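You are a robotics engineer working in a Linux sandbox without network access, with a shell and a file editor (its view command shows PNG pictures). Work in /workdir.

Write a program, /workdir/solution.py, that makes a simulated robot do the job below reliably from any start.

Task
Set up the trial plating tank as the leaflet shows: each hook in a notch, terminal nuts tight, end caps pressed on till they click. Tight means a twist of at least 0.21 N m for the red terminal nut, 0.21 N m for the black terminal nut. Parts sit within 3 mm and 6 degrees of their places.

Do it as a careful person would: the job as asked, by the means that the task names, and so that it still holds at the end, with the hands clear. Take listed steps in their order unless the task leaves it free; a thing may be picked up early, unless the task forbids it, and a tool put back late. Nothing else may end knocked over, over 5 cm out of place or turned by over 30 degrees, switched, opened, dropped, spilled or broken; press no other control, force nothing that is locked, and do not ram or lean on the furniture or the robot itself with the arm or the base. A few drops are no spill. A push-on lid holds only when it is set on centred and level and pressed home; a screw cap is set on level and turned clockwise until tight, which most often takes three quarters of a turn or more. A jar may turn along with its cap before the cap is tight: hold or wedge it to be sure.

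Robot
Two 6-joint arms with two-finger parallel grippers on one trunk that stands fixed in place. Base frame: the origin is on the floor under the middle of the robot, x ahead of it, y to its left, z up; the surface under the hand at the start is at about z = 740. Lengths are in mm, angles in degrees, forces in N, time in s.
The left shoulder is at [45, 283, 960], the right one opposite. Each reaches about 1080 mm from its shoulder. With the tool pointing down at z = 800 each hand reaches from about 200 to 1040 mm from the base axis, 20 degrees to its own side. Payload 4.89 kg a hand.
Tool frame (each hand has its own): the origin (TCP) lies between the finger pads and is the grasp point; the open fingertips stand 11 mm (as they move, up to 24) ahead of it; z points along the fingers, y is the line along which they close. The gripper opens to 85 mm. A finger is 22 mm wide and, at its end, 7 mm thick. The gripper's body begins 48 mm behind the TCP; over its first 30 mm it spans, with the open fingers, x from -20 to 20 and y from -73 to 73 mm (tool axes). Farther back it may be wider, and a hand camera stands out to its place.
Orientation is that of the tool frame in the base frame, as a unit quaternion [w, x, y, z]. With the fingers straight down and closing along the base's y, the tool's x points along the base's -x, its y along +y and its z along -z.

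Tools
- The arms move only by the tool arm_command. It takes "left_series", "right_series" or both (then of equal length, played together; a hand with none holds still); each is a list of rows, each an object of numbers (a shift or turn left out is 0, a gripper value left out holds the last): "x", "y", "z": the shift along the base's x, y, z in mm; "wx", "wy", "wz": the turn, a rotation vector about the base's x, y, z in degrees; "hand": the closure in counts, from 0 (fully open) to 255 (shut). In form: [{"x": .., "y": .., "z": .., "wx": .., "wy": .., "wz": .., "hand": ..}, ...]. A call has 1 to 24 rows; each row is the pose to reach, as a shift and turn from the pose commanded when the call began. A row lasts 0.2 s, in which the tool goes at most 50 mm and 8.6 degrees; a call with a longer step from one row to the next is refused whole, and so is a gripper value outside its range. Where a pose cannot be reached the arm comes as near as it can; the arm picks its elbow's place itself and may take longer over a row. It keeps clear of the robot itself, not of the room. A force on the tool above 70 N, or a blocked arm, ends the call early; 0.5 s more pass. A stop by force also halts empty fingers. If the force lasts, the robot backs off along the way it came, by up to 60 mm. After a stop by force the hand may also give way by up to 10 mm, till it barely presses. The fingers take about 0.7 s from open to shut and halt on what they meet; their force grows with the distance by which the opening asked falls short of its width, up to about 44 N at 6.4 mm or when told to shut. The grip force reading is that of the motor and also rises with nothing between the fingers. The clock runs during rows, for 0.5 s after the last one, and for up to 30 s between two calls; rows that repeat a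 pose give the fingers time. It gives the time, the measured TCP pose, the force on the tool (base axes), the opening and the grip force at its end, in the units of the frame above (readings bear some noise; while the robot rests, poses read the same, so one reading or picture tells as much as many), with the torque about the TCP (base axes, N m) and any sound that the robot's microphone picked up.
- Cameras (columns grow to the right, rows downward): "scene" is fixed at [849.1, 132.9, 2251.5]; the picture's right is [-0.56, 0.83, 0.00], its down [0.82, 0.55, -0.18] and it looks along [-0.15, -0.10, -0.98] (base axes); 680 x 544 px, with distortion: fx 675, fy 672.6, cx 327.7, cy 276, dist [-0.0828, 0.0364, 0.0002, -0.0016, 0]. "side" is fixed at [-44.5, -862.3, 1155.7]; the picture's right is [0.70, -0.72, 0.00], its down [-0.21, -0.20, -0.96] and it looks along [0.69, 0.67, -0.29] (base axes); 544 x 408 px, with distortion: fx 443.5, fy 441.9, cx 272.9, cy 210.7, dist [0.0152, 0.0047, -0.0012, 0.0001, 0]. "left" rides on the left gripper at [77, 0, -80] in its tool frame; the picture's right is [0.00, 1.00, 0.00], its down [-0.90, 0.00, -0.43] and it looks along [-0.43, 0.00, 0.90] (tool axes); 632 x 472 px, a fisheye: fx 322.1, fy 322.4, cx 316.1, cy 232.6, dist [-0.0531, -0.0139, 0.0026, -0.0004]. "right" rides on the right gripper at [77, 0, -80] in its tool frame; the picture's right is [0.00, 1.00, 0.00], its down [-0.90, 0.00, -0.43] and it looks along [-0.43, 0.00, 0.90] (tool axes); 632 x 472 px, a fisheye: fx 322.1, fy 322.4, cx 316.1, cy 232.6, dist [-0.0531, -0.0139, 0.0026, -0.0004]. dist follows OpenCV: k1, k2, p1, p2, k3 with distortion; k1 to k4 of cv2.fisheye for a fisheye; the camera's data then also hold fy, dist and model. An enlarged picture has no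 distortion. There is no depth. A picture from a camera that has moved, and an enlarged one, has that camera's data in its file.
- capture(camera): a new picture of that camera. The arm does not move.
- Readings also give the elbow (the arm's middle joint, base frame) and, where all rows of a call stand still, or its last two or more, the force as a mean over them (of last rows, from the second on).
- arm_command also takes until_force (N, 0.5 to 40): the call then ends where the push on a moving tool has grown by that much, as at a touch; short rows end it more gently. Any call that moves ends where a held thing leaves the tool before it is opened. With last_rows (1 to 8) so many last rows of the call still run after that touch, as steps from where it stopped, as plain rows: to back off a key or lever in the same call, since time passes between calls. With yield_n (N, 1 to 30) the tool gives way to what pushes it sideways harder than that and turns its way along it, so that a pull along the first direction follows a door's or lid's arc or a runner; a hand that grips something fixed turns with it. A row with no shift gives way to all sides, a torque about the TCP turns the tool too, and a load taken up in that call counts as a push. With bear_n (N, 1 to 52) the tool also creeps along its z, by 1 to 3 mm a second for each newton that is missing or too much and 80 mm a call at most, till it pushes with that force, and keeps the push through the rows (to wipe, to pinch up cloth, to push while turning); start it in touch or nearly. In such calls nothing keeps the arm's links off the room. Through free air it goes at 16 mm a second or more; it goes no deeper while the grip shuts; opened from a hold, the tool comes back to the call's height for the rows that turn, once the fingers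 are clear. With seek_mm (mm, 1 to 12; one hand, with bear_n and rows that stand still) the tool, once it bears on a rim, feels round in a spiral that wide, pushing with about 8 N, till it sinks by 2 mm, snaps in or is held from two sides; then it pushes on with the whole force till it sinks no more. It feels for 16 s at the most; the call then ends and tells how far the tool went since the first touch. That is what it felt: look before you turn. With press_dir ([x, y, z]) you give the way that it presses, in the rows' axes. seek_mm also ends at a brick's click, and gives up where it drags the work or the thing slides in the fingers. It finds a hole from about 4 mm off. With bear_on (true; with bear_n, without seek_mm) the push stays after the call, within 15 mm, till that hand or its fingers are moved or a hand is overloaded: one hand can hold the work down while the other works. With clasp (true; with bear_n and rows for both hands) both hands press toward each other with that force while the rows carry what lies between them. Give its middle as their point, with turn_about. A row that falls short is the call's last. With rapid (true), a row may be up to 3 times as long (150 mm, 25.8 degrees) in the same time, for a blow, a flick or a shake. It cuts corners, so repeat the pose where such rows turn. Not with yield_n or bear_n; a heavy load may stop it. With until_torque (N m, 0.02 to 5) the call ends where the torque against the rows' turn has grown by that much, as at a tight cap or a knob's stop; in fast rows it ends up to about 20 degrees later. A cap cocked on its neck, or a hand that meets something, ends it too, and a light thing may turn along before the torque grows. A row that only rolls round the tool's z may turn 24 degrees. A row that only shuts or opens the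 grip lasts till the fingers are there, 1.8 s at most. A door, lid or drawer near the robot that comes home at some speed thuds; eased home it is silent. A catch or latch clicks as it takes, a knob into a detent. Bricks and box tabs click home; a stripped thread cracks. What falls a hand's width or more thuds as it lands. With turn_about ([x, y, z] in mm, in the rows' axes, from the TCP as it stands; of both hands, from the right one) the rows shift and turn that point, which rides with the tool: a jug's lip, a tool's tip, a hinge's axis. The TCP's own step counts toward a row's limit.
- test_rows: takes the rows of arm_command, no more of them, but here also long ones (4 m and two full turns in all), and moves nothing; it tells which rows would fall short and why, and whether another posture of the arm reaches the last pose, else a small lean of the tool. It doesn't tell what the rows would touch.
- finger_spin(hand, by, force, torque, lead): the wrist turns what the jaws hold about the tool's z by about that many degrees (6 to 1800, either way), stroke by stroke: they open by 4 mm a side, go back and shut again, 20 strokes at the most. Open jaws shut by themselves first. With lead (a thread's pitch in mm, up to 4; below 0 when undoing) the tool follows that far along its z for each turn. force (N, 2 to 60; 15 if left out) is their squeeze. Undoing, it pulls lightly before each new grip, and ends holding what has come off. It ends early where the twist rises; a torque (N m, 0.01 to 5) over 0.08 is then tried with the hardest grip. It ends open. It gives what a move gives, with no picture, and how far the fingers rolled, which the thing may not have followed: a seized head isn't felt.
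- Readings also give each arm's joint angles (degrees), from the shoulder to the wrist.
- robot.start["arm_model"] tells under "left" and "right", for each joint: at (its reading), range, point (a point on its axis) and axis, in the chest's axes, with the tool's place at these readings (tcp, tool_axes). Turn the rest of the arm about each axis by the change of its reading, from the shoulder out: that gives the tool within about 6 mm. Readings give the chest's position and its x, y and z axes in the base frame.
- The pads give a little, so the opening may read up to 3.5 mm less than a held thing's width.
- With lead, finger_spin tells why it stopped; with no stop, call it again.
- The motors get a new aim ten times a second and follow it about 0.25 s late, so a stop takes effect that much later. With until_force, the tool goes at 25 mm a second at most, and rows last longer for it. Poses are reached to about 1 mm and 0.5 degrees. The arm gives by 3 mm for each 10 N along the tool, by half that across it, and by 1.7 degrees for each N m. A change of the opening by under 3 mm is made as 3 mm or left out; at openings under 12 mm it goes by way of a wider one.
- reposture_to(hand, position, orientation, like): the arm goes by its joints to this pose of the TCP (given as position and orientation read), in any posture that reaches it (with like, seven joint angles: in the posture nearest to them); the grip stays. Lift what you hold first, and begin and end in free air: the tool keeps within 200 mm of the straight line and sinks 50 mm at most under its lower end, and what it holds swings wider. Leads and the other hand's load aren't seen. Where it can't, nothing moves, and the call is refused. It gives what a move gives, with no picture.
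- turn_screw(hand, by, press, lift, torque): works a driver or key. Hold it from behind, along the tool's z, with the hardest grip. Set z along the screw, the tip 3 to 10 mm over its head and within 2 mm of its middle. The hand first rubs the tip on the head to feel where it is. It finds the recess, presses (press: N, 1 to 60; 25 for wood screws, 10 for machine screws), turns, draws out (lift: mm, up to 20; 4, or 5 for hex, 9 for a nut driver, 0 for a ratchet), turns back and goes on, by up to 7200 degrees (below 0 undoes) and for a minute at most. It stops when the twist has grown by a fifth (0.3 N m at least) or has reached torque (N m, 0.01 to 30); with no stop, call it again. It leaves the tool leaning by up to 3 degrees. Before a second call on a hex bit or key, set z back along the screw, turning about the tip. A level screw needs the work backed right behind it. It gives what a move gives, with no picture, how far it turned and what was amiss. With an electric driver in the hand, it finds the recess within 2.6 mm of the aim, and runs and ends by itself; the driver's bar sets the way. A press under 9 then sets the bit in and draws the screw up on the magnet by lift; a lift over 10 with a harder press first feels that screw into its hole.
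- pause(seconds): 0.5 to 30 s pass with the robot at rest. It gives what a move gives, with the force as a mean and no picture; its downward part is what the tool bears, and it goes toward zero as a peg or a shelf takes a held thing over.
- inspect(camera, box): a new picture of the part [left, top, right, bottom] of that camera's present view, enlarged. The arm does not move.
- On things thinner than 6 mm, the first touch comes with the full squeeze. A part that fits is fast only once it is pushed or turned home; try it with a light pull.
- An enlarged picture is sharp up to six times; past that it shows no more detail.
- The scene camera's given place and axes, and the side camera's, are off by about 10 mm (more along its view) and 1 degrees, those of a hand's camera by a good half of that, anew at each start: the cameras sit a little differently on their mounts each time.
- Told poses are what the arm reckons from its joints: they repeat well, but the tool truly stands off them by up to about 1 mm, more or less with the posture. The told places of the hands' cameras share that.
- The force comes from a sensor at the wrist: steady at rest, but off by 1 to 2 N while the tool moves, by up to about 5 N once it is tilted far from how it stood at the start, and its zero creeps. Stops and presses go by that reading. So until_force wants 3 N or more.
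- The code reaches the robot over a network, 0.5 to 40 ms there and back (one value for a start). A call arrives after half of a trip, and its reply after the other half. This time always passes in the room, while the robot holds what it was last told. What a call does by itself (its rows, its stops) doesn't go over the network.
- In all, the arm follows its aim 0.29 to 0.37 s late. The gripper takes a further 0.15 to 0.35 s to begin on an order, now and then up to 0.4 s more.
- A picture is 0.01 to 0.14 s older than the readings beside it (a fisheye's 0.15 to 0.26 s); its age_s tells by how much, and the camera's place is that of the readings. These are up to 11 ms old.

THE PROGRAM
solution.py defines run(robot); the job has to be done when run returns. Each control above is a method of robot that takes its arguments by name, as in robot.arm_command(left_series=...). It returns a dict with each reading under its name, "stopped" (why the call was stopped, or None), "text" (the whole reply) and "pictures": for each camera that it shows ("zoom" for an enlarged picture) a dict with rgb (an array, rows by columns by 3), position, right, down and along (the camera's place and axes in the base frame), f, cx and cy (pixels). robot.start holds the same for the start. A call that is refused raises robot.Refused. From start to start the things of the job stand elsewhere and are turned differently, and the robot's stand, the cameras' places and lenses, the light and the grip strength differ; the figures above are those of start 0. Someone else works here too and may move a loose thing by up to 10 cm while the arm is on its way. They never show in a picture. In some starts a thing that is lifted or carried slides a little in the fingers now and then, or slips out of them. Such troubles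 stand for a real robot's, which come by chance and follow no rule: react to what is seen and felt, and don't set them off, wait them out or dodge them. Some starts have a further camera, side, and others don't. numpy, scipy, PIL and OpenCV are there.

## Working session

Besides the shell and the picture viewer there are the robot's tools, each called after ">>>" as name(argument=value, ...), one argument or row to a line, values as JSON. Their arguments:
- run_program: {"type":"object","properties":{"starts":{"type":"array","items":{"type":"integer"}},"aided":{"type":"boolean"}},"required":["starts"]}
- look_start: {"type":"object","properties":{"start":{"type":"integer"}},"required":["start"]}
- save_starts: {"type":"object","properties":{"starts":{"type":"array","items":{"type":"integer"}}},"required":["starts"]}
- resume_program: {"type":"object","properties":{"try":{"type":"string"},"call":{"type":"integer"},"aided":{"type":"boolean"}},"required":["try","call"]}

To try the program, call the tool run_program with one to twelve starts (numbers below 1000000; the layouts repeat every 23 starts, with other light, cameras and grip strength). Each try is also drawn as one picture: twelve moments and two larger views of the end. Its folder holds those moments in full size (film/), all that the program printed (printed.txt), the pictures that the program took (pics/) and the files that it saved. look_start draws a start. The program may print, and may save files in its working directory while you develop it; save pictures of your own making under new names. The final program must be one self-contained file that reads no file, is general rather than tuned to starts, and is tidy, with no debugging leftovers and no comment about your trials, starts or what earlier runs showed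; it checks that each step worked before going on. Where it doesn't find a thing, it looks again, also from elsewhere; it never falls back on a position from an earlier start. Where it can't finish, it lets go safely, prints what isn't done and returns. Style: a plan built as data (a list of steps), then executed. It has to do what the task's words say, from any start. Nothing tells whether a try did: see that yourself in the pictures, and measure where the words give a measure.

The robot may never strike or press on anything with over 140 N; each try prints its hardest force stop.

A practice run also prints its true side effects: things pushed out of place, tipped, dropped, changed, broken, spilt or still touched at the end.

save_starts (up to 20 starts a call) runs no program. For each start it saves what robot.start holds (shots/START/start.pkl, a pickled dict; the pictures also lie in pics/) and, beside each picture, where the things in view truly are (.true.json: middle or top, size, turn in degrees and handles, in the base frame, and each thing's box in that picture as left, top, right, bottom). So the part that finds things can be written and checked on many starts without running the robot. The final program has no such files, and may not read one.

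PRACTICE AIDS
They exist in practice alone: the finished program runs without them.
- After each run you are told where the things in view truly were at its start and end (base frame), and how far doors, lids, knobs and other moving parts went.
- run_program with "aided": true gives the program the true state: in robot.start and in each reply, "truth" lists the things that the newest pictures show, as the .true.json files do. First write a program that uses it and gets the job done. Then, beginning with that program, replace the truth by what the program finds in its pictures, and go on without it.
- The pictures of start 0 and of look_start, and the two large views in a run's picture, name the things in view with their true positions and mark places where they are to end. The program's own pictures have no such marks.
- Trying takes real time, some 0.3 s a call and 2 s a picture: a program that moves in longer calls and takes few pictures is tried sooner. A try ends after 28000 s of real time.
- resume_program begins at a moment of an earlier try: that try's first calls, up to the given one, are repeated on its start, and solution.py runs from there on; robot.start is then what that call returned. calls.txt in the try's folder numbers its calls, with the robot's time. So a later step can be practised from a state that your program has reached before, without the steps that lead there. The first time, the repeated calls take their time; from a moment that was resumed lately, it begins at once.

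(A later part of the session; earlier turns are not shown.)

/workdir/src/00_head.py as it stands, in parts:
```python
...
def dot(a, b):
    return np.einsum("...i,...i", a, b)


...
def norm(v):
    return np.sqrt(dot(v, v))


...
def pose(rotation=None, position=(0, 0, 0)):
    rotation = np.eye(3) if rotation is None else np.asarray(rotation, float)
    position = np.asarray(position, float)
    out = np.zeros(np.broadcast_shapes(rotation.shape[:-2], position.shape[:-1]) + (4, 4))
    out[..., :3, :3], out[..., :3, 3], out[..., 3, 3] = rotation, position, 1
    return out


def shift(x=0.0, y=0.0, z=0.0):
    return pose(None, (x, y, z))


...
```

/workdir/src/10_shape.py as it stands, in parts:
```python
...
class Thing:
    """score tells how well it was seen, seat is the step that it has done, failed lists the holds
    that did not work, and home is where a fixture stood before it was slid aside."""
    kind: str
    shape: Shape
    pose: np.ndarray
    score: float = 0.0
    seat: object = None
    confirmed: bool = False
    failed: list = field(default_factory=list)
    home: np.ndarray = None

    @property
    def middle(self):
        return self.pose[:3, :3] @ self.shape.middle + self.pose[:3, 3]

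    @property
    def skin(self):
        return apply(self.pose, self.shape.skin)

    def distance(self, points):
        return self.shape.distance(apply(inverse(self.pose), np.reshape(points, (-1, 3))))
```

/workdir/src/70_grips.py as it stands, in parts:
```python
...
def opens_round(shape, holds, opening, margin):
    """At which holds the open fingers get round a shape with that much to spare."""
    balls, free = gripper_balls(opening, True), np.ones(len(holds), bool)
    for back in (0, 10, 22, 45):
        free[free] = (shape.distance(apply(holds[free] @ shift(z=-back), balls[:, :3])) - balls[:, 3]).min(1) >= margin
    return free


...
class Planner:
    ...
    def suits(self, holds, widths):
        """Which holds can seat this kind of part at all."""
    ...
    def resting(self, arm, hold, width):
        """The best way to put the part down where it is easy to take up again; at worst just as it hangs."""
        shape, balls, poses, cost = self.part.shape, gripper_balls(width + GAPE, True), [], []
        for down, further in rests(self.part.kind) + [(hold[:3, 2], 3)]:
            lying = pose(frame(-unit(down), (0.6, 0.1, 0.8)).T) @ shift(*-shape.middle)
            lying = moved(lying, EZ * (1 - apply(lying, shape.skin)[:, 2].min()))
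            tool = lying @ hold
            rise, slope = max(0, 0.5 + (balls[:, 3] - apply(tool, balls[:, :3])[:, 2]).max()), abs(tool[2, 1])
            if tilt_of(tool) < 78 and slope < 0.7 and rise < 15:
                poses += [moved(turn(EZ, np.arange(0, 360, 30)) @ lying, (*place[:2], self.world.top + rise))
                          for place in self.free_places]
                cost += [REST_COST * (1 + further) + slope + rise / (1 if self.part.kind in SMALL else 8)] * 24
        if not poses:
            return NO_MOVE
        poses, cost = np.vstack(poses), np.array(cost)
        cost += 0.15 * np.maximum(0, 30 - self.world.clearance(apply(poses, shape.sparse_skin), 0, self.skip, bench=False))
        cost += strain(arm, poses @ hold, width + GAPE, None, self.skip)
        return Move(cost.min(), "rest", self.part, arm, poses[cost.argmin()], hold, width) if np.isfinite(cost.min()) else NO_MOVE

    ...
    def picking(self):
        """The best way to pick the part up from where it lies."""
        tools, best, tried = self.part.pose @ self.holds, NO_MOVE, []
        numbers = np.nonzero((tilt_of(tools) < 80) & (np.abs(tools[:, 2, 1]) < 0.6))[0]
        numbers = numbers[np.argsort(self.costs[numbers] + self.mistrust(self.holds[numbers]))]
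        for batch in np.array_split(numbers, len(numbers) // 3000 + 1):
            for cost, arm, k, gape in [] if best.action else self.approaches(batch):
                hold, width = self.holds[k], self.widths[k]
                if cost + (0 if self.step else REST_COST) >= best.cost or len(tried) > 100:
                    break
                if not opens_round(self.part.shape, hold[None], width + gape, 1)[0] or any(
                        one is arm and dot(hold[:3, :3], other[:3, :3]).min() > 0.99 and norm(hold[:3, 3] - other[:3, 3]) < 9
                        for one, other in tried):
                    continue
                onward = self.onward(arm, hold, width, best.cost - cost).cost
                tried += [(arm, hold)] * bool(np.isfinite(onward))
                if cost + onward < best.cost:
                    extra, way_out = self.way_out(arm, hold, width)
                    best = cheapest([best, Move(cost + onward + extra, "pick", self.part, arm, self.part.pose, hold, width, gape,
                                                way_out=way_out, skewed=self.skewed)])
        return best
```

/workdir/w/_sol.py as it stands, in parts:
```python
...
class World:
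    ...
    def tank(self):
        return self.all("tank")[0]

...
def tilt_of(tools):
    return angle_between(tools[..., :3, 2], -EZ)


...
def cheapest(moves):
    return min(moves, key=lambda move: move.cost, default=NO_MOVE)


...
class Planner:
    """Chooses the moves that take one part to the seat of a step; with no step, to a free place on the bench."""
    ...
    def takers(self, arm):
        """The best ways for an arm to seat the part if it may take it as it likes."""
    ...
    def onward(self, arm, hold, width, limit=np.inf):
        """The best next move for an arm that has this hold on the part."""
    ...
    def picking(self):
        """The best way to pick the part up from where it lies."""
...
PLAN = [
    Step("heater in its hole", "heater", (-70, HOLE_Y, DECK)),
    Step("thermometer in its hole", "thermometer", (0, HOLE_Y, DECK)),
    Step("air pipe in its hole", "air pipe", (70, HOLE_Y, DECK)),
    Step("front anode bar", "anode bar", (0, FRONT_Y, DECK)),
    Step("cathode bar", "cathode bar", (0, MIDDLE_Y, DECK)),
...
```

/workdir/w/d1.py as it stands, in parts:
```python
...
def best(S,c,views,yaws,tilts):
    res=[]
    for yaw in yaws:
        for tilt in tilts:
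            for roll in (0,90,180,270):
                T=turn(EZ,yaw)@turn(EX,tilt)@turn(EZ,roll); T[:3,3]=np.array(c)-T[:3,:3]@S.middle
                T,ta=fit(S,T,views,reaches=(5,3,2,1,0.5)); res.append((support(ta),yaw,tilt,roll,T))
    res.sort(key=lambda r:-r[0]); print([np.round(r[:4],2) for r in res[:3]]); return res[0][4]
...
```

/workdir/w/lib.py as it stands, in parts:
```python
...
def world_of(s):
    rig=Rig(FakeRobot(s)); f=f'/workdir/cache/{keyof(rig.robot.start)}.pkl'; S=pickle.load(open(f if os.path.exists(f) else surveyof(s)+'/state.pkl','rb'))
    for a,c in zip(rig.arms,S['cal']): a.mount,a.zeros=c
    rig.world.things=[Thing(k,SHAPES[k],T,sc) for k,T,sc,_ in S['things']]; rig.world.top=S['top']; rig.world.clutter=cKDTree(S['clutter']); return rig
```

```bash
cd /workdir; cat src/20_fit.py src/60_scout.py; ps aux | grep python | head
```

```text
# ---------------------------------------------------------------------------------------------
# Pictures, and fitting a shape to their edges
# ---------------------------------------------------------------------------------------------

class View:
    """An enlarged (undistorted) picture with its camera's pose and the tool's pose as told;
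    blinds hide part of it."""

    def __init__(self, picture, hand, told):
        self.told, self.pose = told, None
        self.hand, self.rgb, self.blinds = hand, picture["rgb"], []
        self.f, self.centre = picture["f"], np.array([picture["cx"], picture["cy"]], float)
        self.size = np.array(self.rgb.shape[1::-1])
        self._slopes = None

    @property
    def eye(self):
        return self.pose[:3, 3]

    def project(self, points):
        """Pixels and depths of points."""
        p = (points - self.eye) @ self.pose[:3, :3]
        return p[..., :2] / np.maximum(p[..., 2:], 1e-3) * self.f + self.centre, p[..., 2]

    def rays(self, pixels):
        flat = (pixels - self.centre) / self.f
        return unit(np.concatenate([flat, np.ones(flat.shape[:-1] + (1,))], -1)) @ self.pose[:3, :3].T

    def holds(self, points, border=3.0):
        pixels, depth = self.project(points)
        room = np.minimum(pixels, self.size - 1 - pixels)
        return (depth > 20) & (np.minimum(room[..., 0], room[..., 1]) > border)

    def sees(self, points, others):
        """Which points are in the picture and not hidden by any of the other things."""
        seen = self.holds(points)
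        if not seen.any():
            return seen
        middle = points[seen].mean(0)
        reach, others = norm(points[seen] - middle).max(), [*self.blinds, *others]
        poses, bounds = np.array([other.pose for other in others]), np.array([other.shape.bounds for other in others])
        ends = (np.array([middle, self.eye]) - poses[:, None, :3, 3]) @ poses[:, :3, :3]
        a, b = ((bounds[:, k] + pad - ends[:, 0]) / (ends[:, 1] - ends[:, 0] + 1e-9) for k, pad in enumerate((-reach, reach)))
        for k in np.nonzero(np.minimum(a, b).max(1, initial=0) < np.maximum(a, b).min(1, initial=1))[0]:
            seen[seen] = ~others[k].shape.hides((points[seen] - poses[k, :3, 3]) @ poses[k, :3, :3], ends[k, 1])
        return seen

    def lab(self):
        return cv2.cvtColor(self.rgb.astype(np.float32) / 255, cv2.COLOR_RGB2Lab)

    def slopes(self):
        """Structure tensor of the colours over the root of its trace, in 64ths of the picture's own grain."""
        if self._slopes is None:
            image = cv2.GaussianBlur(np.sqrt(self.rgb.astype(np.float32) + 12) * 24, (0, 0), 0.8)
            gx, gy = (cv2.Scharr(image, cv2.CV_32F, *order, scale=1 / 32) for order in ((1, 0), (0, 1)))
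            tensor = np.dstack([(gx * gx).sum(2), (gx * gy).sum(2), (gy * gy).sum(2)])
            trace = tensor[..., :1] + tensor[..., 2:] + 1e-3
            grain = np.percentile(trace[::3, ::3], 40) + 0.5
            self._slopes = np.clip(64 * tensor / np.sqrt(trace * grain), -3e4, 3e4).astype(np.int16)
        return self._slopes

    def edges_near(self, pixels, normals, reach):
        """Offset (along the normals) and worth (0..1) of the likeliest edge within about reach pixels."""
        span = int(np.ceil(min(2.2 * reach, 40))) + 1
        steps = np.arange(-span, span + 1, dtype=np.float32)
        (x, y), (nx, ny) = (v.T.astype(np.float32)[..., None] for v in (pixels, normals))
        J = cv2.remap(self.slopes(), x + nx * steps, y + ny * steps, cv2.INTER_LINEAR) / np.float32(64)
        trace = J[..., 0] + J[..., 2]
        across = trace * (J[..., 0] * (nx * nx) + J[..., 1] * (2 * nx * ny) + J[..., 2] * (ny * ny))
        along = trace * trace - across
        size = np.sqrt(np.maximum(across, 0))
        before, here, after = size[:, :-2], size[:, 1:-1], size[:, 2:]
        peak = (here >= before) & (here > after)
        offset = steps[1:-1] + np.where(peak, (before - after) / (2 * (before - 2 * here + after) - 1e-6), 0)
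        clean = np.sqrt(np.maximum(across - 6 * along - 1.5, 0))[:, 1:-1]
        worth = peak * clean / (clean + 1.5) * np.exp(-0.5 * (offset / reach) ** 2)
        best = np.arange(len(pixels)), worth.argmax(1)
        return offset[best], worth[best]


def edge_terms(view, points, tangents, pivot, reach):
    """Offsets (mm) of the picture's edges from these points, their worth, and how a small shift
    and turn (radians) about the pivot would move the points."""
    pixels, depth = view.project(points)
    normals = unit(view.project(points + 0.1 * tangents)[0] - pixels)[:, ::-1] * (-1, 1)
    scale = view.f / depth
    offset, worth = view.edges_near(pixels, normals, max(reach * scale.mean(), 0.8))
    across = np.column_stack([normals, -dot(pixels - view.centre, normals) / view.f]) @ view.pose[:3, :3].T
    return offset / scale, worth, np.hstack([across, cross(points - pivot, across)])


def visible_edges(shape, T, view, others=(), thin=1):
    points, tangents = shape.outline(apply(inverse(T), view.eye))
    points, tangents = points[::thin], tangents[::thin]
    seen = view.sees(apply(T, points), others)
    return points[seen], tangents[seen]


def nudged(T, step, pivot):
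    R = Rotation.from_rotvec(step[3:]).as_matrix()
    return pose(R, pivot + step[:3] - R @ pivot) @ T


FREE = (20, 20, 20, 30, 30, 30)
STANDING = (20, 20, 1, 0.01, 0.01, 30)


def fit(shape, T, views, others=(), reaches=(2, 1, 0.5), slack=FREE, axes=np.eye(3), pivot=None, thin=1):
    """Pull a shape's pose onto the edges in the views. slack is how far it may stray along and
    about the axes. Gives the pose and, for each view and end of the shape, the amount of edge
    found and of edge looked for."""
    pivot = apply(T, shape.middle) if pivot is None else pivot
    basis = np.kron(np.eye(2), axes)
    prior = basis @ np.diag(1 / np.r_[slack[:3], np.radians(slack[3:])] ** 2) @ basis.T
    strayed, tally = np.zeros(6), np.zeros((len(views), 2, 2))
    for stage, reach in enumerate(reaches):
        if stage % 2 == 0:
            edges = [visible_edges(shape, T, view, others, thin) for view in views]
        for _ in range(2):
            terms = {i: edge_terms(view, apply(T, points), tangents @ T[:3, :3].T, pivot, reach)
                     for i, (view, (points, tangents)) in enumerate(zip(views, edges)) if len(points) > 2}
            if not terms:
                return T, tally
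            offset, worth, J = (np.concatenate(column) for column in zip(*terms.values()))
            step = np.zeros(6)
            for _ in range(3):
                weight = worth / (1 + ((offset - J @ step) / (0.7 * reach)) ** 2) / (4 * reach ** 2)
                step = np.linalg.solve(J.T @ (J * weight[:, None]) + prior, J.T @ (weight * offset) - prior @ strayed)
            T, strayed = nudged(T, step, pivot + strayed[:3]), strayed + step
    for i, (_, worth, _) in terms.items():
        upper = edges[i][0][:, 2] > shape.neck
        tally[i] = [(worth[end].sum() * thin, end.sum() * thin) for end in (~upper, upper)]
    return T, tally


def glance(points, tangents, poses, view, reach):
    """For each of many poses, how much edge a view shows at these points of a shape; NaN if out of it."""
    places, ways = apply(poses, points), tangents @ np.swapaxes(poses[:, :3, :3], 1, 2)
    inside, found = np.nonzero(view.holds(places).all(1))[0], np.full(len(poses), np.nan)
    for k in np.array_split(inside, len(inside) * len(points) // 20000 + 1) if len(inside) and len(points) else ():
        worth = edge_terms(view, places[k].reshape(-1, 3), ways[k].reshape(-1, 3), 0, reach)[1]
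        found[k] = worth.reshape(len(k), -1).mean(1)
    return found


def slid(shape, T, views, others):
    """The pose, slid over the bench to where its edges meet those of the views best."""
    steps = np.arange(-12, 13, 3)
    poses = moved(T, np.array([(x, y, 0) for x in steps for y in steps if np.hypot(x, y) < 13]))
    thin = max(1, len(shape.points) // 50)
    found = [glance(*visible_edges(shape, T, view, others, thin), poses, view, 1.2) for view in views]
    return poses[np.nansum(found, 0).argmax()]


def support(tally):
    """One figure for how well the edges of a fit were found: about 0.6 if true, under 0.3 if false."""
    found, sought = tally.sum(0).T
    whole = found.sum() / (sought.sum() + 25)
    return float(min(whole, 1.4 * ((found + 25 * whole) / (sought + 25)).min()))


# ---------------------------------------------------------------------------------------------
# Looking: the overview, close looks, and the search for what is missing
# ---------------------------------------------------------------------------------------------

OVERVIEW = {  # the camera's place, the spot of the bench that it looks at, its heading
    "right": [((420, -200, 1200), (560, -150), 0), ((330, -100, 1200), (330, -100), 0),
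              ((380, -20, 1170), (600, -130), -20), ((560, 50, 1230), (680, -120), -60),
              ((620, -150, 1250), (760, -200), -30), ((710, -100, 1260), (880, -170), -20),
              ((750, -330, 1260), (920, -380), 0), ((740, -430, 1260), (900, -620), -30),
              ((740, -620, 1260), (890, -540), 30), ((600, -680, 1220), (880, -620), 10),
              ((620, -620, 1220), (720, -450), 80), ((420, -620, 1170), (600, -420), 60),
              ((560, -480, 1220), (490, -340), 100), ((440, -620, 1200), (330, -600), 100),
              ((520, -720, 1220), (520, -680), 20), ((330, -500, 1200), (350, -620), -20),
              ((400, -500, 1220), (500, -480), 0), ((350, -380, 1170), (600, -330), 30),
              ((450, -300, 1170), (820, -150), 10), ((600, -380, 1250), (760, -400), 0),
              ((480, -330, 1200), (620, -500), -45), ((600, -280, 1220), (480, -280), -70),
              ((330, -250, 1200), (330, -400), -60)],
    "left": [((420, 200, 1200), (560, 200), 0), ((330, 250, 1200), (330, 100), -40), ((380, 20, 1170), (620, 130), 20),
             ((560, -50, 1230), (700, 120), 60), ((560, 160, 1220), (490, 20), -100), ((450, 200, 1170), (820, 50), -10),
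             ((620, 150, 1250), (760, 200), 30), ((720, 130, 1260), (870, 130), 20), ((720, 330, 1260), (880, 500), 40),
             ((600, 380, 1250), (760, 330), 0), ((760, 560, 1260), (880, 480), -20), ((620, 600, 1220), (740, 350), -80),
             ((420, 620, 1170), (620, 380), -60), ((420, 420, 1200), (350, 420), -40), ((350, 380, 1170), (600, 330), -30)],
}
UNSEEN = Shape([box((200, 1500), 1500, (0, 900)), box((800, 1500), 1500, (0, 1000)), box((880, 1500), 1500, (0, 1120))],
               grain=900)
LIKELY, SURE, CONFIRMED = 0.44, 0.57, 0.46


def disc(middle, radius):
    return middle + np.vstack([radius * bearing(np.arange(0, 360, 30)), radius / 2 * bearing(np.arange(15, 360, 60)), [0 * EZ]])


class Scout:
    def __init__(self, rig):
        self.rig, self.world = rig, rig.world

    def missing(self):
        known = [thing.kind for thing in self.world.things] + [arm.held.kind for arm in self.rig.arms if arm.held]
        counts = {kind: count - known.count(kind) for kind, count in STOCK.items()}
        return {kind: count for kind, count in counts.items() if count > 0}

    def overview(self):
        views = []
        for arm in self.rig.arms:
            arm.other.park()
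            for eye, spot, way in OVERVIEW[arm.name]:
                with suppress(Setback):
                    arm.travel(arm.aimed(np.array(eye, float), np.array([*spot, BENCH]), way, 17))
                    views.append(arm.picture())
        return views

    def survey(self):
        """Calibrate the cameras and find everything."""
        self.world.things = [Thing("unseen", UNSEEN, np.eye(4))]
        views = self.overview()
        calibrate(self.rig.arms, views)
        self.world.things = []
        finder = Finder(self.world, views)
        for kind in FIXTURES:
            finder.find(kind, 1, LIKELY)
        if not self.world.all("tank"):
            raise Setback("the tank was not found")
        found = self.harvest(finder, LIKELY)
        self.note_clutter(finder)
        self.follow_up(finder, found)
        self.note_clutter(finder)

    def harvest(self, finder, least):
        """Find what is missing in these views; what was found may account for what hid another."""
        found = []
        while True:
            new = [thing for kind, count in self.missing().items() if kind not in FIXTURES
                   for thing in finder.find(kind, count, least)]
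            found += new
            if not any(thing.kind in HANGERS for thing in new):
                return found

    def note_clutter(self, finder):
        """Take strong lines that nothing accounts for as the tops of other things; tall ones reach to the wall."""
        lines, weights = finder.unexplained(400)
        points, whose = along_lines(lines, 5)
        height, gap = points[:, 2] - self.world.top, self.world.gaps(points, 0, far=200, bench=False, clutter=False)
        apart = (np.abs(points[:, 1] - self.world.tank.middle[1]) > 330) & (gap > 45)
        apart &= (height < 55) | (points[:, 0] > self.wall - 330)
        least = np.where(apart, 3.2, np.where(height < 30, 6, 20))
        points = points[(height > 3) & (gap > 9) & (weights[whose] > least)]
        tall = points[points[:, 2] > self.world.top + 40]
        tall = tall[self.world.gaps(tall, 0, far=60, bench=False, clutter=False) > 45]
        cells = np.unique((tall // 12).astype(int), axis=0) * 12 + 6
        backs = [np.array([x, y, z]) + (back, 0, -drop) for x, y, z in cells for drop in np.arange(0, z - self.world.top, 20)
                 for back in (range(0, 200, 25) if x > self.wall - 260 else (0,))]
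        self.world.clutter = cKDTree(np.vstack([points, np.unique(np.array(backs).reshape(-1, 3) // 8, axis=0) * 8 + 4]))

    @property
    def wall(self):
        shelves = self.world.all("shelf")
        return shelves[0].pose[0, 3] + 225 if shelves else self.world.tank.middle[0] + 400

    def follow_up(self, finder, found, wanted=None):
        """Look closely at doubtful finds, then at the likeliest places for what is still missing."""
        for thing in sorted(found, key=lambda thing: thing.score):
            if thing.score < SURE and thing in self.world.things:
                self.confirm(thing)
        x, y = np.meshgrid(np.arange(250, self.wall - 10, 20), np.arange(-760, 560, 20))
        cells = np.c_[x.ravel(), y.ravel(), np.full(x.size, self.world.top + 14)]
        cells = cells[self.world.gaps(cells, 0, bench=False, clutter=False) > 1]
        for shelf in self.world.all("shelf"):
            under = apply(inverse(shelf.pose), cells)
            cells = cells[(under[:, 0] < 60) | (np.abs(under[:, 1]) > 215)]
        blind = np.clip(1 - sum(view.sees(cells, self.world.things) for view in finder.views) / 7, 0.02, 1)
        unvisited, around = np.ones(len(cells)), cdist(cells, cells) < 75
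        for _ in range(14):
            kinds = [kind for kind in self.missing() if kind not in FIXTURES and wanted in (None, kind)]
            if not kinds:
                return
            lines, weights = finder.lines
            points, whose = along_lines(lines, 5)
            hints = [(points, np.minimum(weights[whose], 8) / 12 * (points[:, 2] < self.world.top + 120))]
            hints += [(spot[None], 14 / (2 + rank)) for kind in kinds if kind in SMALL
                      for rank, spot in enumerate(finder.spots(SPOTS[kind])[:4])]
            signs = sum(((cdist(cells[:, :2], p[:, :2]) < 14) * w).sum(1) for p, w in hints)
            kin = [group for group in (HANGERS + SMALL + ("rack",), INSTRUMENTS + BARS + ("stand",))
                   if set(group) & set(kinds)]
            kin = np.array([thing.middle for thing in self.world.all("tank", *sum(kin, ()))])
            promise = (blind + np.minimum(signs, 3)) * unvisited * np.exp(-cdist(cells, kin).min(1) / 130)
            near = around[(around @ promise).argmax()]
            place = np.average(cells[near], 0, promise[near] + 1e-9)
            unvisited[norm(cells - place) < 85] *= 0.12
            self.comb(place, 85, cells[near][np.argsort(-promise[near])[:24]])

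    def comb(self, place, radius, points=None, views=()):
        """Look at a place from all sides and find what is missing there."""
        ring = disc(place, radius)
        views = list(views) + self.look(ring if points is None else points, 6, ring, views)
        found = self.harvest(Finder(self.world, views), CONFIRMED) if len(views) > 2 else []
        for thing in found:
            if thing.score < SURE - 0.05 and norm(thing.middle - place) > 20:
                self.confirm(thing, False)

    def search(self, kind, place):
        """Find a lost part again: round the place, else over the whole bench."""
        self.comb(np.array([place[0], place[1], self.world.top + 14]), 140)
        if kind in self.missing():
            finder = Finder(self.world, self.overview())
            self.follow_up(finder, self.harvest(finder, LIKELY), kind)

    def confirm(self, thing, comb=True):
        """Look closely at a thing and mend its pose; if it is not there, forget it and look round."""
        points = apply(thing.pose, thing.shape.points)
        frame_points = np.vstack([points, disc(thing.middle, 45)])
        views, points = [], points[::max(1, len(points) // 40)]
        for count in (3, 2):
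            views += self.look(points, count, frame_points, views, (thing,))
            best = Finder(self.world, views).best_twin([thing.kind], thing.pose, (thing,))
            if best.score > CONFIRMED + 0.05 * (count == 3):
                thing.pose, thing.score = best.pose, best.score
                self.refresh(views, thing)
                return True
        self.world.things.remove(thing)
        if comb:
            self.comb(np.array([*thing.middle[:2], self.world.top + 14]), 110, None, views)
        return False

    def refresh(self, views, but):
        """Mend the poses of the rack and of other loose things where these views show them well."""
        finder = Finder(self.world, views)
        for thing in self.world.all("rack") + self.world.loose:
            points, share = apply(thing.pose, thing.shape.points[::7]), 0.25 if thing.kind == "rack" else 0.6
            if thing is not but and sum(view.sees(points, self.world.without(thing)).mean() > share for view in views) > 2:
                better = finder.tested(thing.kind, thing.pose, thing.kind == "rack", (thing,))
                if better.score > SURE - 0.05:
                    thing.pose, thing.score = better.pose, better.score

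    def relocate(self, fixture):
        """Find a fixture again that may have shifted."""
        points = apply(fixture.pose, fixture.shape.points[::len(fixture.shape.points) // 60])
        finder = Finder(self.world, self.look(points, 5, np.vstack([points, disc(fixture.middle, 170)]), (), (fixture,)))
        with self.world.supposing([fixture, *self.world.riders(fixture)]):
            found = [finder.tested(fixture.kind, finder.tested(fixture.kind, fixture.pose, True).pose)]
            if found[0].score < LIKELY:
                found = finder.find(fixture.kind, 1, LIKELY)
        if not found:
            raise Setback(f"the {fixture.kind} was not found again")
        T = found[0].pose
        self.world.carry(fixture, T @ turn(EZ, 180) if fixture.kind == "rack" and T[:3, 0] @ fixture.pose[:3, 0] < 0 else T)

    def viewpoints(self, arm, points, frame_points, count, earlier, skip=(), hand=None):
        """Tool poses from which an arm's camera sees the points from sides other than those of the
        earlier eyes, and their worth. The other arm's hand may be in the way, and stay there."""
        target = (frame_points.min(0) + frame_points.max(0)) / 2
        ways = np.array([bearing(a) * np.sin(t) + EZ * np.cos(t) for t in np.radians((9, 24, 40, 56))
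                         for a in np.arange(0, 360, 60 if t < 0.2 else 24)])
        nearest = max(230, 2.3 * norm(frame_points - target).max())
        eyes = np.vstack([target + ways * (nearest + further) for further in (0, 100, 220)])
        poses = arm.aimed(eyes[:, None], target, np.arange(0, 360, 45))
        q = arm.joints(poses)
        usable = np.isfinite(q[..., 0]) & (poses[..., 2, 2] < -0.45)
        others = [thing for thing in self.world.without(*skip)
                  if thing.kind in FIXTURES + ("leaflet",) or norm(thing.middle - target) < thing.shape.radius + 70]
        seen = np.ones((len(eyes), len(points)), bool)
        for other in others + [hand] * bool(hand):
            local = inverse(other.pose)
            seen &= ~other.shape.hides(np.tile(apply(local, points), (len(eyes), 1)),
                                       np.repeat(apply(local, eyes), len(points), 0)).reshape(seen.shape)
        ways, need = unit(eyes - target), np.ones(len(points))
        merit = (nearest / norm(eyes - target)) ** 0.6 * (0.7 + 0.3 * ways[:, 2])
        for eye in earlier:
            merit *= np.clip(np.sin(np.radians(angle_between(ways, eye - target))) / (0.9 if hand else 0.57), 0.1, 1)
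        chosen, worth, last = [], 0, arm.angles
        while len(chosen) < count and usable.any():
            gain = merit * (seen @ need + 0.01) * usable.any(1)
            k = gain.argmax()
            options = np.nonzero(usable[k])[0]
            gap = arm.clearance(q[k, options], bool(hand)) - 10 * bool(hand)
            usable[k] = False
            if gap.max() > 18:
                effort = norm((q[k, options] - last) * (1, 1, 1, 1, 1, 0.7)) + 1e3 * (gap < 18) - 4 * gap
                chosen.append(poses[k, options[effort.argmin()]])
                last, worth, need = q[k, options[effort.argmin()]], worth + gain[k], need * np.where(seen[k], 0.65, 1)
                merit *= np.clip(angle_between(ways, ways[k]) / 35, 0.1, 1)
        return chosen, worth

    def look(self, points, count, frame_points=None, earlier=(), skip=()):
        """Pictures of the points from different sides, with the frame's points in them."""
        frame_points = points if frame_points is None else frame_points
        plans = [(arm, *self.viewpoints(arm, points, frame_points, count, [view.eye for view in earlier], skip))
                 for arm in self.rig.arms if not arm.held]
        arm, poses, _ = max(plans, key=lambda plan: plan[2] * (1 if plan[0].parked else 1.15))
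        views = []
        while poses:
            with suppress(Setback):
                arm.travel(poses.pop(int(norm(arm.joints(np.array(poses)) - arm.angles).argmin())))
                views.append(arm.picture(frame_points))
        return views


agent     5235  0.0  0.0   4320  2588 ?        S    18:21   0:00 grep python
```

```bash
cd /workdir; export OMP_NUM_THREADS=1 OPENBLAS_NUM_THREADS=1; kill 5148; cat w/p1.py | head -30; cat > w/p8.py <<'E'
from p1 import *
s=int(sys.argv[1])
rig=world_of(s); W=rig.world
for n,step in enumerate(PLAN[:12]):
    parts=[p for p in W.loose if p.kind==step.kind]
    if n<9: parts[0].pose=W.tank.pose@shift(*step.place); parts[0].seat=step; continue
    for it in range(3):
        ms=[Planner(rig,p,step).picking() for p in parts]
        print(n,[(p.middle.round().tolist(),p.pose[:3,2].round(2).tolist(),round(m.cost,1)) for p,m in zip(parts,ms)])
        m=cheapest(ms); p=m.part; P=Planner(rig,p,step); o=P.onward(m.arm,m.hold,m.width)
        print('  ',m.arm.name,tilt_of(m.hold).round(),o.action,round(o.cost,1),o.pose[:3,3].round(),o.pose[:3,2].round(2),[(a.name,len(P.takers(a))) for a in rig.arms], W.tank.pose[:3,3].round())
        if o.action=='rest': p.pose=o.pose; continue
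        break
    p.pose=W.tank.pose@shift(*step.place); p.seat=step
E
cd w; python3 p8.py 1
```

```text
from lib import *
def desc(m,part):
    if not m.action: return 'NONE'
    h=m.hold; tip=h[:3,3]+h[:3,2]*finger_reach(m.width)
    return f"{m.action} {m.arm.name[0]} c{m.cost:.1f} w{m.width:.0f} tip{tip.round().astype(int).tolist()} rel{tilt_of(h):.0f} tilt{tilt_of(m.pose@h):.0f}"+(f" drop{m.drop}" if m.drop else '')+(' narrow' if m.gape<GAPE else '')
if __name__=='__main__':
  for s in map(int,sys.argv[1:]):
    rig=world_of(s); W=rig.world; print('== start',s)
    for step in PLAN:
        t=time.time(); c=[(Planner(rig,p,step),p) for p in W.all(step.kind) if not p.seat]
        c=[(pl.picking(),pl,p) for pl,p in c]
        if not c: continue
        m,pl,p=min(c,key=lambda x:x[0].cost); o=pl.onward(m.arm,m.hold,m.width) if m.action else NO_MOVE
        print(f'{step.label[:16]:16s}',p.middle.round().astype(int),int(angle_between(p.pose[:3,2],EZ)),desc(m,p),'|',desc(o,p),f'{time.time()-t:.1f}s',flush=True)
        p.pose=W.tank.pose@shift(*step.place); p.seat=step
9 [([316.0, -505.0, 748.0], [-0.02, -0.01, 1.0], np.float64(5.5)), ([398.0, -133.0, 749.0], [-0.0, 0.01, 1.0], np.float64(1.1)), ([589.0, -633.0, 749.0], [0.01, -0.02, 1.0], np.float64(1.7))]
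   right 0.0 seat 0.0 [553. -50. 872.] [-0.  0.  1.] [('right', 6), ('left', 6)] [ 622. -178.  740.]
10 [([316.0, -505.0, 748.0], [-0.02, -0.01, 1.0], np.float64(5.5)), ([589.0, -633.0, 749.0], [0.01, -0.02, 1.0], np.float64(1.7))]
   right 0.0 seat 0.0 [ 592. -302.  873.] [-0.  0.  1.] [('right', 6), ('left', 0)] [ 622. -178.  740.]
11 [([316.0, -505.0, 748.0], [-0.02, -0.01, 1.0], np.float64(5.5))]
   left 15.0 rest 4.6 [350.  50. 741.] [0. 0. 1.] [('right', 6), ('left', 6)] [ 622. -178.  740.]
11 [([350.0, 50.0, 750.0], [0.0, 0.0, 1.0], np.float64(5.4))]
   right 0.0 rest 4.5 [350.  50. 741.] [0. 0. 1.] [('right', 6), ('left', 6)] [ 622. -178.  740.]
11 [([350.0, 50.0, 750.0], [0.0, 0.0, 1.0], np.float64(5.4))]
   right 0.0 rest 4.5 [350.  50. 741.] [0. 0. 1.] [('right', 6), ('left', 6)] [ 622. -178.  740.]
```

```bash
cd /workdir; export OMP_NUM_THREADS=1 OPENBLAS_NUM_THREADS=1; python3 - <<'E'
import re
f='src/70_grips.py'; s=open(f).read()
s=s.replace("""                if not opens_round(self.part.shape, hold[None], width + gape, 1)[0] or any(
                        one is arm and dot(hold[:3, :3], other[:3, :3]).min() > 0.99 and norm(hold[:3, 3] - other[:3, 3]) < 9
                        for one, other in tried):
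                    continue
                onward = self.onward(arm, hold, width, best.cost - cost).cost
                tried += [(arm, hold)] * bool(np.isfinite(onward))
""","""                sort = arm, self.suits(hold[None], width)[0]
                if not opens_round(self.part.shape, hold[None], width + gape, 1)[0] or any(
                        its == sort and dot(hold[:3, :3], other[:3, :3]).min() > 0.99 and norm(hold[:3, 3] - other[:3, 3]) < 9
                        for its, other in tried):
                    continue
                onward = self.onward(arm, hold, width, best.cost - cost).cost
                tried += [(sort, hold)] * bool(np.isfinite(onward))
""")
s=s.replace("""        poses, cost = np.vstack(poses), np.array(cost)
""","""        poses, cost = np.vstack(poses), np.array(cost) + 2 * self.part.rests * bool(self.step)
""")
open(f,'w').write(s)
f='src/10_shape.py'; s=open(f).read()
s=s.replace("""    that did not work, and home is where a fixture stood before it was slid aside.\"\"\"""","""    that did not work, rests counts how often it was put down, and home is where a fixture stood
    before it was slid aside.\"\"\"""")
s=s.replace("""    failed: list = field(default_factory=list)
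""","""    failed: list = field(default_factory=list)
    rests: int = 0
""")
open(f,'w').write(s)
f='w/p4.py'; s=open(f).read()
s=s.replace("p.pose=o.pose; continue","p.pose=o.pose; p.rests+=1; continue")
open(f,'w').write(s)
E
cd w; (python3 p4.py 1 2 3 4 5 6 7 8 9 10 11 > o1.txt 2>&1 &) ; (python3 p4.py 13 14 15 16 17 18 19 20 21 22 > o2.txt 2>&1 &) ; cat ../src/55_detect.py | sed -n 1,293p
```

```text
# ---------------------------------------------------------------------------------------------
# Finding things: guesses from corners, rods and spots of colour, tested against the pictures
# ---------------------------------------------------------------------------------------------

def corners(lines, reach):
    """For each two lines at right angles: their frame, the gap between them, and their spans in it."""
    ways, middles = unit(lines[:, 1] - lines[:, 0]), lines.mean(1)
    a, b = np.nonzero((np.abs(ways @ ways.T) < 0.1) & (cdist(middles, middles) < reach))
    longer = norm(lines[a, 1] - lines[a, 0]) > 0.8 * norm(lines[b, 1] - lines[b, 0])
    a, b = a[longer], b[longer]
    R = frame(cross(ways[a], ways[b]), ways[a])
    origin = middles[a] + ways[a] * ((middles[b] - middles[a]) * ways[a]).sum(1, keepdims=True)
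    spans = np.stack([((lines[k] - origin[:, None]) * R[:, None, :, axis]).sum(2) for axis, k in enumerate((a, b))], 1)
    return pose(R, origin), ((middles[b] - origin) * R[:, :, 2]).sum(1), spans


def distinct(poses, shape, count, apart=4.0):
    """The first so many poses that differ from each other."""
    marks, kept = apply(poses, np.array([shape.bounds[0], shape.bounds[1], shape.middle + 20 * EX])), []
    left = np.ones(len(poses), bool)
    while left.any() and len(kept) < count:
        kept.append(left.argmax())
        left &= norm(marks - marks[kept[-1]]).max(1) > apart
    return poses[kept]


def corner_guesses(shape, lines, weights, shortest, admits, count):
    """Poses that lay two edges of the shape on two of the lines, best first by the other lines they meet."""
    edges = shape.lines[norm(shape.lines[:, 1] - shape.lines[:, 0]) > shortest]
    own, own_gaps, own_spans = corners(np.vstack([edges, edges[:, ::-1]]), 1e4)
    lengths = norm(lines[:, 1] - lines[:, 0])
    usable = np.nonzero((lengths > shortest) & (lengths < 2.1 * shape.radius))[0]
    poses = [np.zeros((0, 4, 4))]
    for T, gap, spans in zip(*corners(lines[usable[np.argsort(-weights[usable])[:350]]], 1.2 * shape.radius)):
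        k = np.nonzero(np.abs(own_gaps - gap) < 1.6)[0]
        shared = np.minimum(own_spans[k, :, 1], spans[:, 1]) - np.maximum(own_spans[k, :, 0], spans[:, 0])
        alike = (shared > 0.8 * np.ptp(spans, axis=1)) & (shared > 0.3 * np.ptp(own_spans[k], axis=2))
        poses.append(T @ inverse(own[k[alike.all(1)]]))
    poses = np.concatenate(poses)
    poses = poses[admits(poses)]
    cell, low = 1.2, shape.bounds[0] - 4
    high = np.minimum(shape.bounds[1], shape.lines.max((0, 1))) + 4
    low = np.maximum(low, shape.lines.min((0, 1)) - 4)
    grid = np.zeros(((high - low) / cell).astype(int) + 1, np.uint8)
    for line in shape.lines:
        first, last = ((line.min(0) - low) / cell - 0.8).astype(int), ((line.max(0) - low) / cell + 1.8).astype(int)
        grid[tuple(map(slice, first, last))] |= np.uint8(1 << np.abs(line[1] - line[0]).argmax())
    points, whose = along_lines(lines, shape.radius / 14)
    ways, worth = unit(lines[:, 1] - lines[:, 0])[whose], np.minimum(weights, 12)[whose]
    middles, score = apply(poses, shape.middle[None])[:, 0], np.zeros(len(poses))
    patches = np.unique((middles // 25) @ (1, 1e3, 1e6), return_inverse=True)[1]
    for patch in range(patches.max(initial=-1) + 1):
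        members = np.nonzero(patches == patch)[0]
        near = norm(points - middles[members].mean(0)) < shape.radius + 15
        for k in np.array_split(members, len(members) // 300 + 1):
            at = np.clip(((apply(inverse(poses[k]), points[near]) - low) / cell).astype(int), 0, np.array(grid.shape) - 1)
            bits = (np.abs(ways[near] @ poses[k, :3, :3]) > 0.985) @ (1, 2, 4)
            score[k] = ((grid[at[..., 0], at[..., 1], at[..., 2]] & bits) > 0) @ worth[near]
    return distinct(poses[np.argsort(-score)[:20000]], shape, count)


def rod_guesses(shape, lines, weights, views, admits):
    """Poses that lay an instrument's rod along one of the lines, and its head on edges of the views."""
    length, poses = -shape.bounds[0, 2], [np.zeros((0, 4, 4))]
    spans = norm(lines[:, 1] - lines[:, 0])
    for k in [k for k in np.argsort(-weights * spans) if 20 < spans[k] < length + 5][:200]:
        for near, far in (lines[k], lines[k, ::-1]):
            axis = unit(near - far)
            poses.append(pose(frame(axis, cross(axis, (0.6, 0.1, 0.8))),
                              near + np.outer(np.arange(0, max(length - spans[k], 1), 5), axis)))
    poses = np.concatenate(poses)
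    poses = poses[admits(poses)]
    rims = np.nonzero(norm(shape.points[:, :2]) > 11)[0][::4]
    found = np.reshape([glance(shape.points[rims], shape.tangents[rims], poses, view, 1.8) for view in views], (len(views), -1))
    return distinct(poses[np.argsort(-np.nansum(found, 0) / (np.isfinite(found).sum(0) + 1))], shape, 60)


def spot_guesses(shape, spot, top):
    """Poses of a round part whose head is at the spot: upright, upside down, then lying."""
    head = np.array([0, 0, min(shape.bounds[1, 2] / 2, 13)])
    length = head[2] - shape.bounds[0, 2]
    rise = np.clip((spot[2] - top - 3) / length, 0, 0.9) if length > 40 else 0
    ways = bearing(np.arange(0, 360, 8 if length > 40 else 30)) * np.sqrt(1 - rise ** 2) + rise * EZ
    R = frame(np.vstack([EZ, -EZ, ways]), (0.6, 0.1, 0.8))
    poses = pose(R, spot - R @ head)
    lowest = apply(poses, shape.skin)[..., 2].min(1) - top
    return moved(poses, np.outer(lowest * (lowest < 5), -EZ))


def colour_spots(views, top):
    """Points in space at which several views show a small round patch of each tint."""
    peaks = {tint: [] for tint in ("red", "dark", "pale")}
    for number, view in enumerate(views):
        size = 7.5 * view.f / ((view.eye[2] - top) / max(-view.rays(view.size / 2)[2], 0.4))
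        shrink = min(1, 4 / size)
        lab = cv2.resize(view.lab(), None, fx=shrink, fy=shrink, interpolation=cv2.INTER_AREA)
        for tint, (blend, least) in zip(peaks, (((0, 1, 0), 5), ((-1, 0, -0.5), 5), ((0.1, 0, -1), 0.9))):
            smooth = cv2.GaussianBlur(lab @ np.float32(blend), (0, 0), size * shrink)
            xx, yy, xy = (cv2.Sobel(smooth, cv2.CV_32F, *order) / 4 for order in ((2, 0), (0, 2), (1, 1)))
            bulge = (-(xx + yy) / 2 - np.hypot((xx - yy) / 2, xy)) * 2 * (size * shrink) ** 2
            rows, columns = np.nonzero((bulge == cv2.dilate(bulge, np.ones((9, 9)))) & (bulge > least))
            best = np.argsort(-bulge[rows, columns])[:30]
            rays = view.rays((np.c_[columns, rows][best] + 0.5) / shrink - 0.5)
            peaks[tint] += [np.r_[number, view.eye, ray, b] for ray, b in zip(rays, bulge[rows, columns][best])]
    return {tint: crossings(np.array(rays).reshape(-1, 8), top) for tint, rays in peaks.items()}


def crossings(rays, top, within=7.0):
    """Points that sight lines (view number, eye, direction, strength) of several views pass, each
    with the sum of their strengths. Points just over the bench need fewer of them."""
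    number, eye, way = rays[:, 0], rays[:, 1:4], rays[:, 4:7]
    a, b = np.nonzero((number[:, None] < number) & (way @ way.T < 0.985))
    normal = cross(way[a], way[b])
    ranges = (cross(eye[b] - eye[a], way[b]) * normal).sum(1) / (normal * normal).sum(1)
    points = eye[a] + way[a] * ranges[:, None]
    points = points[(np.abs(((eye[b] - eye[a]) * unit(normal)).sum(1)) < 4) & (ranges > 80)
                    & (points[:, 2] > top + 18) & (points[:, 2] < top + 170)]
    low = eye + way * ((top + 11 - eye[:, 2]) / np.minimum(way[:, 2], -0.1))[:, None]
    points, bonus = np.vstack([low, points]), np.r_[np.full(len(low), 1.6), np.ones(len(points))]
    ranges = points @ way.T - (eye * way).sum(1)
    votes = np.maximum(1 - (cdist(points, eye, "sqeuclidean") - ranges ** 2) / within ** 2, 0) * bonus[:, None]
    found, sums = [], votes.sum(1)
    while len(points) and len(found) < 120 and sums.max() > 2.1:
        k = sums.argmax()
        used = votes[k] > 0
        across = np.eye(3) - way[used, :, None] * way[used, None]
        spot = low[used].mean(0) if k < len(low) else np.linalg.solve(across.sum(0), (across @ eye[used, :, None]).sum(0))[:, 0]
        found.append((spot, rays[used, 7].sum()))
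        sums -= votes[:, used].sum(1)
        votes[:, used] = 0
    return found


def tint_of(points, views, others):
    """What the thing at these points looks to be made of."""
    colours = [np.zeros((0, 3))]
    for view in views:
        columns, rows = view.project(points[view.sees(points, others)])[0].round().astype(int).T
        colours.append(view.rgb[rows, columns] + 4.0)
    colours = np.concatenate(colours)
    if not len(colours):
        return None
    level = np.median([np.percentile(view.rgb[::16, ::16, 1], 75) for view in views])
    green, blue, light = np.median(np.c_[colours[:, 1:] / colours[:, :2], colours[:, 1] / level], axis=0)
    if green < 0.74:
        return "red" if blue > 0.8 else "copper"
    if blue < 0.62:
        return "brass"
    return "blue" if green > 1.35 and blue > 1.25 else "dark" if light < 0.45 else "grey" if light < 0.8 else "pale"


STEEL = ("dark", "grey", "pale")
TINTS = {"heater": ("red",), "air pipe": ("blue",), "thermometer": STEEL + ("brass", "copper"),
         "anode bar": ("copper", "red"), "cathode bar": ("brass",), "red nut": ("red", "copper"),
         "black nut": STEEL[:2], "cap": STEEL[1:], "panel": ("brass",), "anode": STEEL}
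SPOTS = {"heater": "red", "red nut": "red", "black nut": "dark", "cap": "pale"}


def twins(kind, T):
    """The pose and others that look much like it."""
    middle = SHAPES[kind].middle
    if kind in HANGERS:
        turns = [((0, 9.8, 0), EZ, 180), ((0, 9.8, -69.5), EY, 180), ((0, 9.8, -69.5), EX, 180)]
        turns += [((0, 9.8, -103.5), EX, angle) for angle in (-12, -6, 6, 12)]
    elif kind in BARS:
        turns = [(middle, EX, angle) for angle in (90, 180, 270)]
    elif kind == "heater":
        turns = [(middle, EZ, angle) for angle in range(30, 180, 30)]
    else:
        turns = [] if kind in INSTRUMENTS + FIXTURES else [(middle, EX, 180)]
    return [T] + [T @ shift(*point) @ turn(axis, angle) @ shift(*np.negative(point)) for point, axis, angle in turns]


class Finder:
    """Finds things in one set of views."""

    def __init__(self, world, views):
        self.world, self.views = world, views
        self._lines = self._spots = None

    @property
    def lines(self):
        return self.unexplained(170)

    def unexplained(self, height):
        """Those lines in space, up to a height, that no known thing accounts for."""
        if self._lines is None:
            self._lines = raise_lines(self.views, self.world.top, 2.3 if len(self.views) > 9 else 1.7)
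        lines, weights = self._lines
        points = np.linspace(lines[:, 0], lines[:, 1], 5, axis=1)
        gap = self.world.gaps(points, 0, far=3, bench=False, clutter=False)
        free = ((gap < 1.8).sum(1) < 4) & (points[..., 2].min(1) < self.world.top + height)
        return lines[free], weights[free]

    def spots(self, tint):
        """Spots of a tint that no known thing accounts for, the plainest first."""
        if self._spots is None:
            self._spots = colour_spots(self.views, self.world.top)
        found = [(strength / (1 + sum(view.sees(spot[None], self.world.things)[0] for view in self.views)), spot)
                 for spot, strength in self._spots[tint] if 2 < self.world.gaps(spot[None], 0, bench=False, clutter=False)[0]
                 and self.world.gaps(spot[None], 0)[0] < 24]
        return [spot for _, spot in sorted(found, key=lambda pair: -pair[0])]

    def possible(self, kind, poses, give=4.0, skip=()):
        """Which poses stand in nothing else, and do not float."""
        if kind in FIXTURES:
            facing = (poses[:, 0, 0] > 0.8) | (kind != "shelf")
            return facing & (poses[:, 2, 2] > 0.997) & (np.abs(poses[:, 2, 3] - self.world.top) < 7)
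        shape = SHAPES[kind]
        skin = apply(poses, shape.sparse_skin)
        lowest = skin[..., 2].min(1) - self.world.top
        result = (lowest > -give) & (lowest < 150)
        cores = apply(poses[result], shape.cores)
        result[result] = ((self.world.clearance(skin[result], 0, skip, far=22) < 20)
                          & (self.world.clearance(cores, 0, skip, far=2, clutter=False) > 1.5 - give))
        return result

    def showing(self, shape, T, others, count):
        """The views that show most of a thing, from different sides."""
        points = apply(T, shape.points[::max(1, len(shape.points) // 24)])
        worth = np.array([view.sees(points, others).mean() for view in self.views])
        ways, chosen = unit(np.reshape([view.eye for view in self.views], (-1, 3)) - points.mean(0)), []
        while len(chosen) < count and worth.max(initial=0) > 0.04:
            chosen.append(worth.argmax())
            worth = worth * np.clip(angle_between(ways, ways[chosen[-1]]) / 30, 0.3, 1)
            worth[chosen] = 0
        return [self.views[k] for k in chosen]

    def tested(self, kind, T, rough=False, skip=()):
        """The thing that a guess leads to; its score is 0 if that cannot be."""
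        shape, others = SHAPES[kind], self.world.without(*skip)
        views = self.showing(shape, T, others, 4 if rough else 12)
        slack = (20, 20, 5, 0.05, 0.05, 30) if kind in FIXTURES else FREE
        thin = max(1, len(shape.points) // (70 if rough else 500))
        T = slid(shape, T, views, others) if rough and kind in SMALL else T
        T, tally = fit(shape, T, views, others, (3, 1.5, 0.8) if rough else (2, 1.2, 0.7, 0.5), slack, thin=thin)
        sound = len(views) > 1 and self.possible(kind, T[None], 2.5, skip)[0]
        sound = sound and (kind in FIXTURES or tint_of(apply(T, shape.cores), views, others) in TINTS[kind])
        thing = Thing(kind, shape, T, support(tally) * sound * (1.3 if kind == "thermometer" else 1))
        if sound and kind in NUTS and T[2, 2] < 0.9:
            boss = apply(T, 6.5 * bearing(np.arange(0, 360, 45)) - 0.1 * EZ)
            thing.score += 0.09 if tint_of(boss, views, others + [thing]) in ("brass", "copper") else -0.09
        return thing

    def best_twin(self, kinds, T, skip=()):
        found = [self.tested(kind, twin, False, skip) for kind in kinds for twin in twins(kind, T)
                 if self.possible(kind, twin[None], 6, skip)[0]]
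        return max(found, key=lambda thing: thing.score, default=Thing(kinds[0], SHAPES[kinds[0]], T))

    def guesses(self, kind):
        """Batches of poses to try, the likeliest first."""
        shape, things = SHAPES[kind], self.world.things
        if len(shape.boxes):
            shortest, count = (30, 10) if kind in FIXTURES else (8, 70 if kind in HANGERS else 25)
            yield corner_guesses(shape, *self.lines, shortest, lambda poses: self.possible(kind, poses), count)
        if kind in INSTRUMENTS:
            yield [stand.pose @ shift(0, y, 110.2) @ turn(EZ, roll)
                   for stand in self.world.all("stand") for y in (-58, 0, 58) for roll in (0, 60, 120)]
            yield rod_guesses(shape, *self.lines, self.views, lambda poses: self.possible(kind, poses, 6))
        if kind in SPOTS:
            probe, poses = SHAPES["cap"], []
            for rank, spot in enumerate(self.spots(SPOTS[kind])):
                T = pose(None, spot - probe.middle)
                if rank < 12 or tint_of(apply(T, probe.cores), self.showing(probe, T, things, 6), things) in TINTS[kind]:
                    poses.append(spot_guesses(shape, spot, self.world.top))
            poses = np.reshape(poses, (len(poses), -1 if poses else 3, 4, 4))
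            for batch in (poses[:12, :2], poses[12:, 0], poses[:4, 2:], poses[4:24 if kind in SMALL else 0, 2:]):
                batch = batch.reshape(-1, 4, 4)
                yield batch[self.possible(kind, batch, 6)]

    def find(self, kind, count, least):
        """Add up to so many things of a kind to the world, and give them."""
        found = []
        for batch in self.guesses(kind):
            for guess in sorted((self.tested(kind, T, True) for T in batch), key=lambda thing: -thing.score)[:count + 8]:
                if (guess.score > least - 0.1 and self.possible(kind, guess.pose[None], 2.5)[0]
                        and all(norm(guess.middle - other.middle) > 9 for other in self.world.all(kind))):
                    thing = self.best_twin([kind], guess.pose)
                    if thing.score > least:
                        self.add(thing)
                        found.append(thing)
                    if len(found) == count:
                        return found
        return found

    def add(self, thing):
        self.world.things.append(thing)
        if thing.kind == "tank":
            self.world.top = thing.pose[2, 3]
        if thing.kind == "shelf":
            self.world.things.append(Thing("leaflet", SHAPES["leaflet"], thing.pose @ LEAFLET_ON_SHELF))
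```

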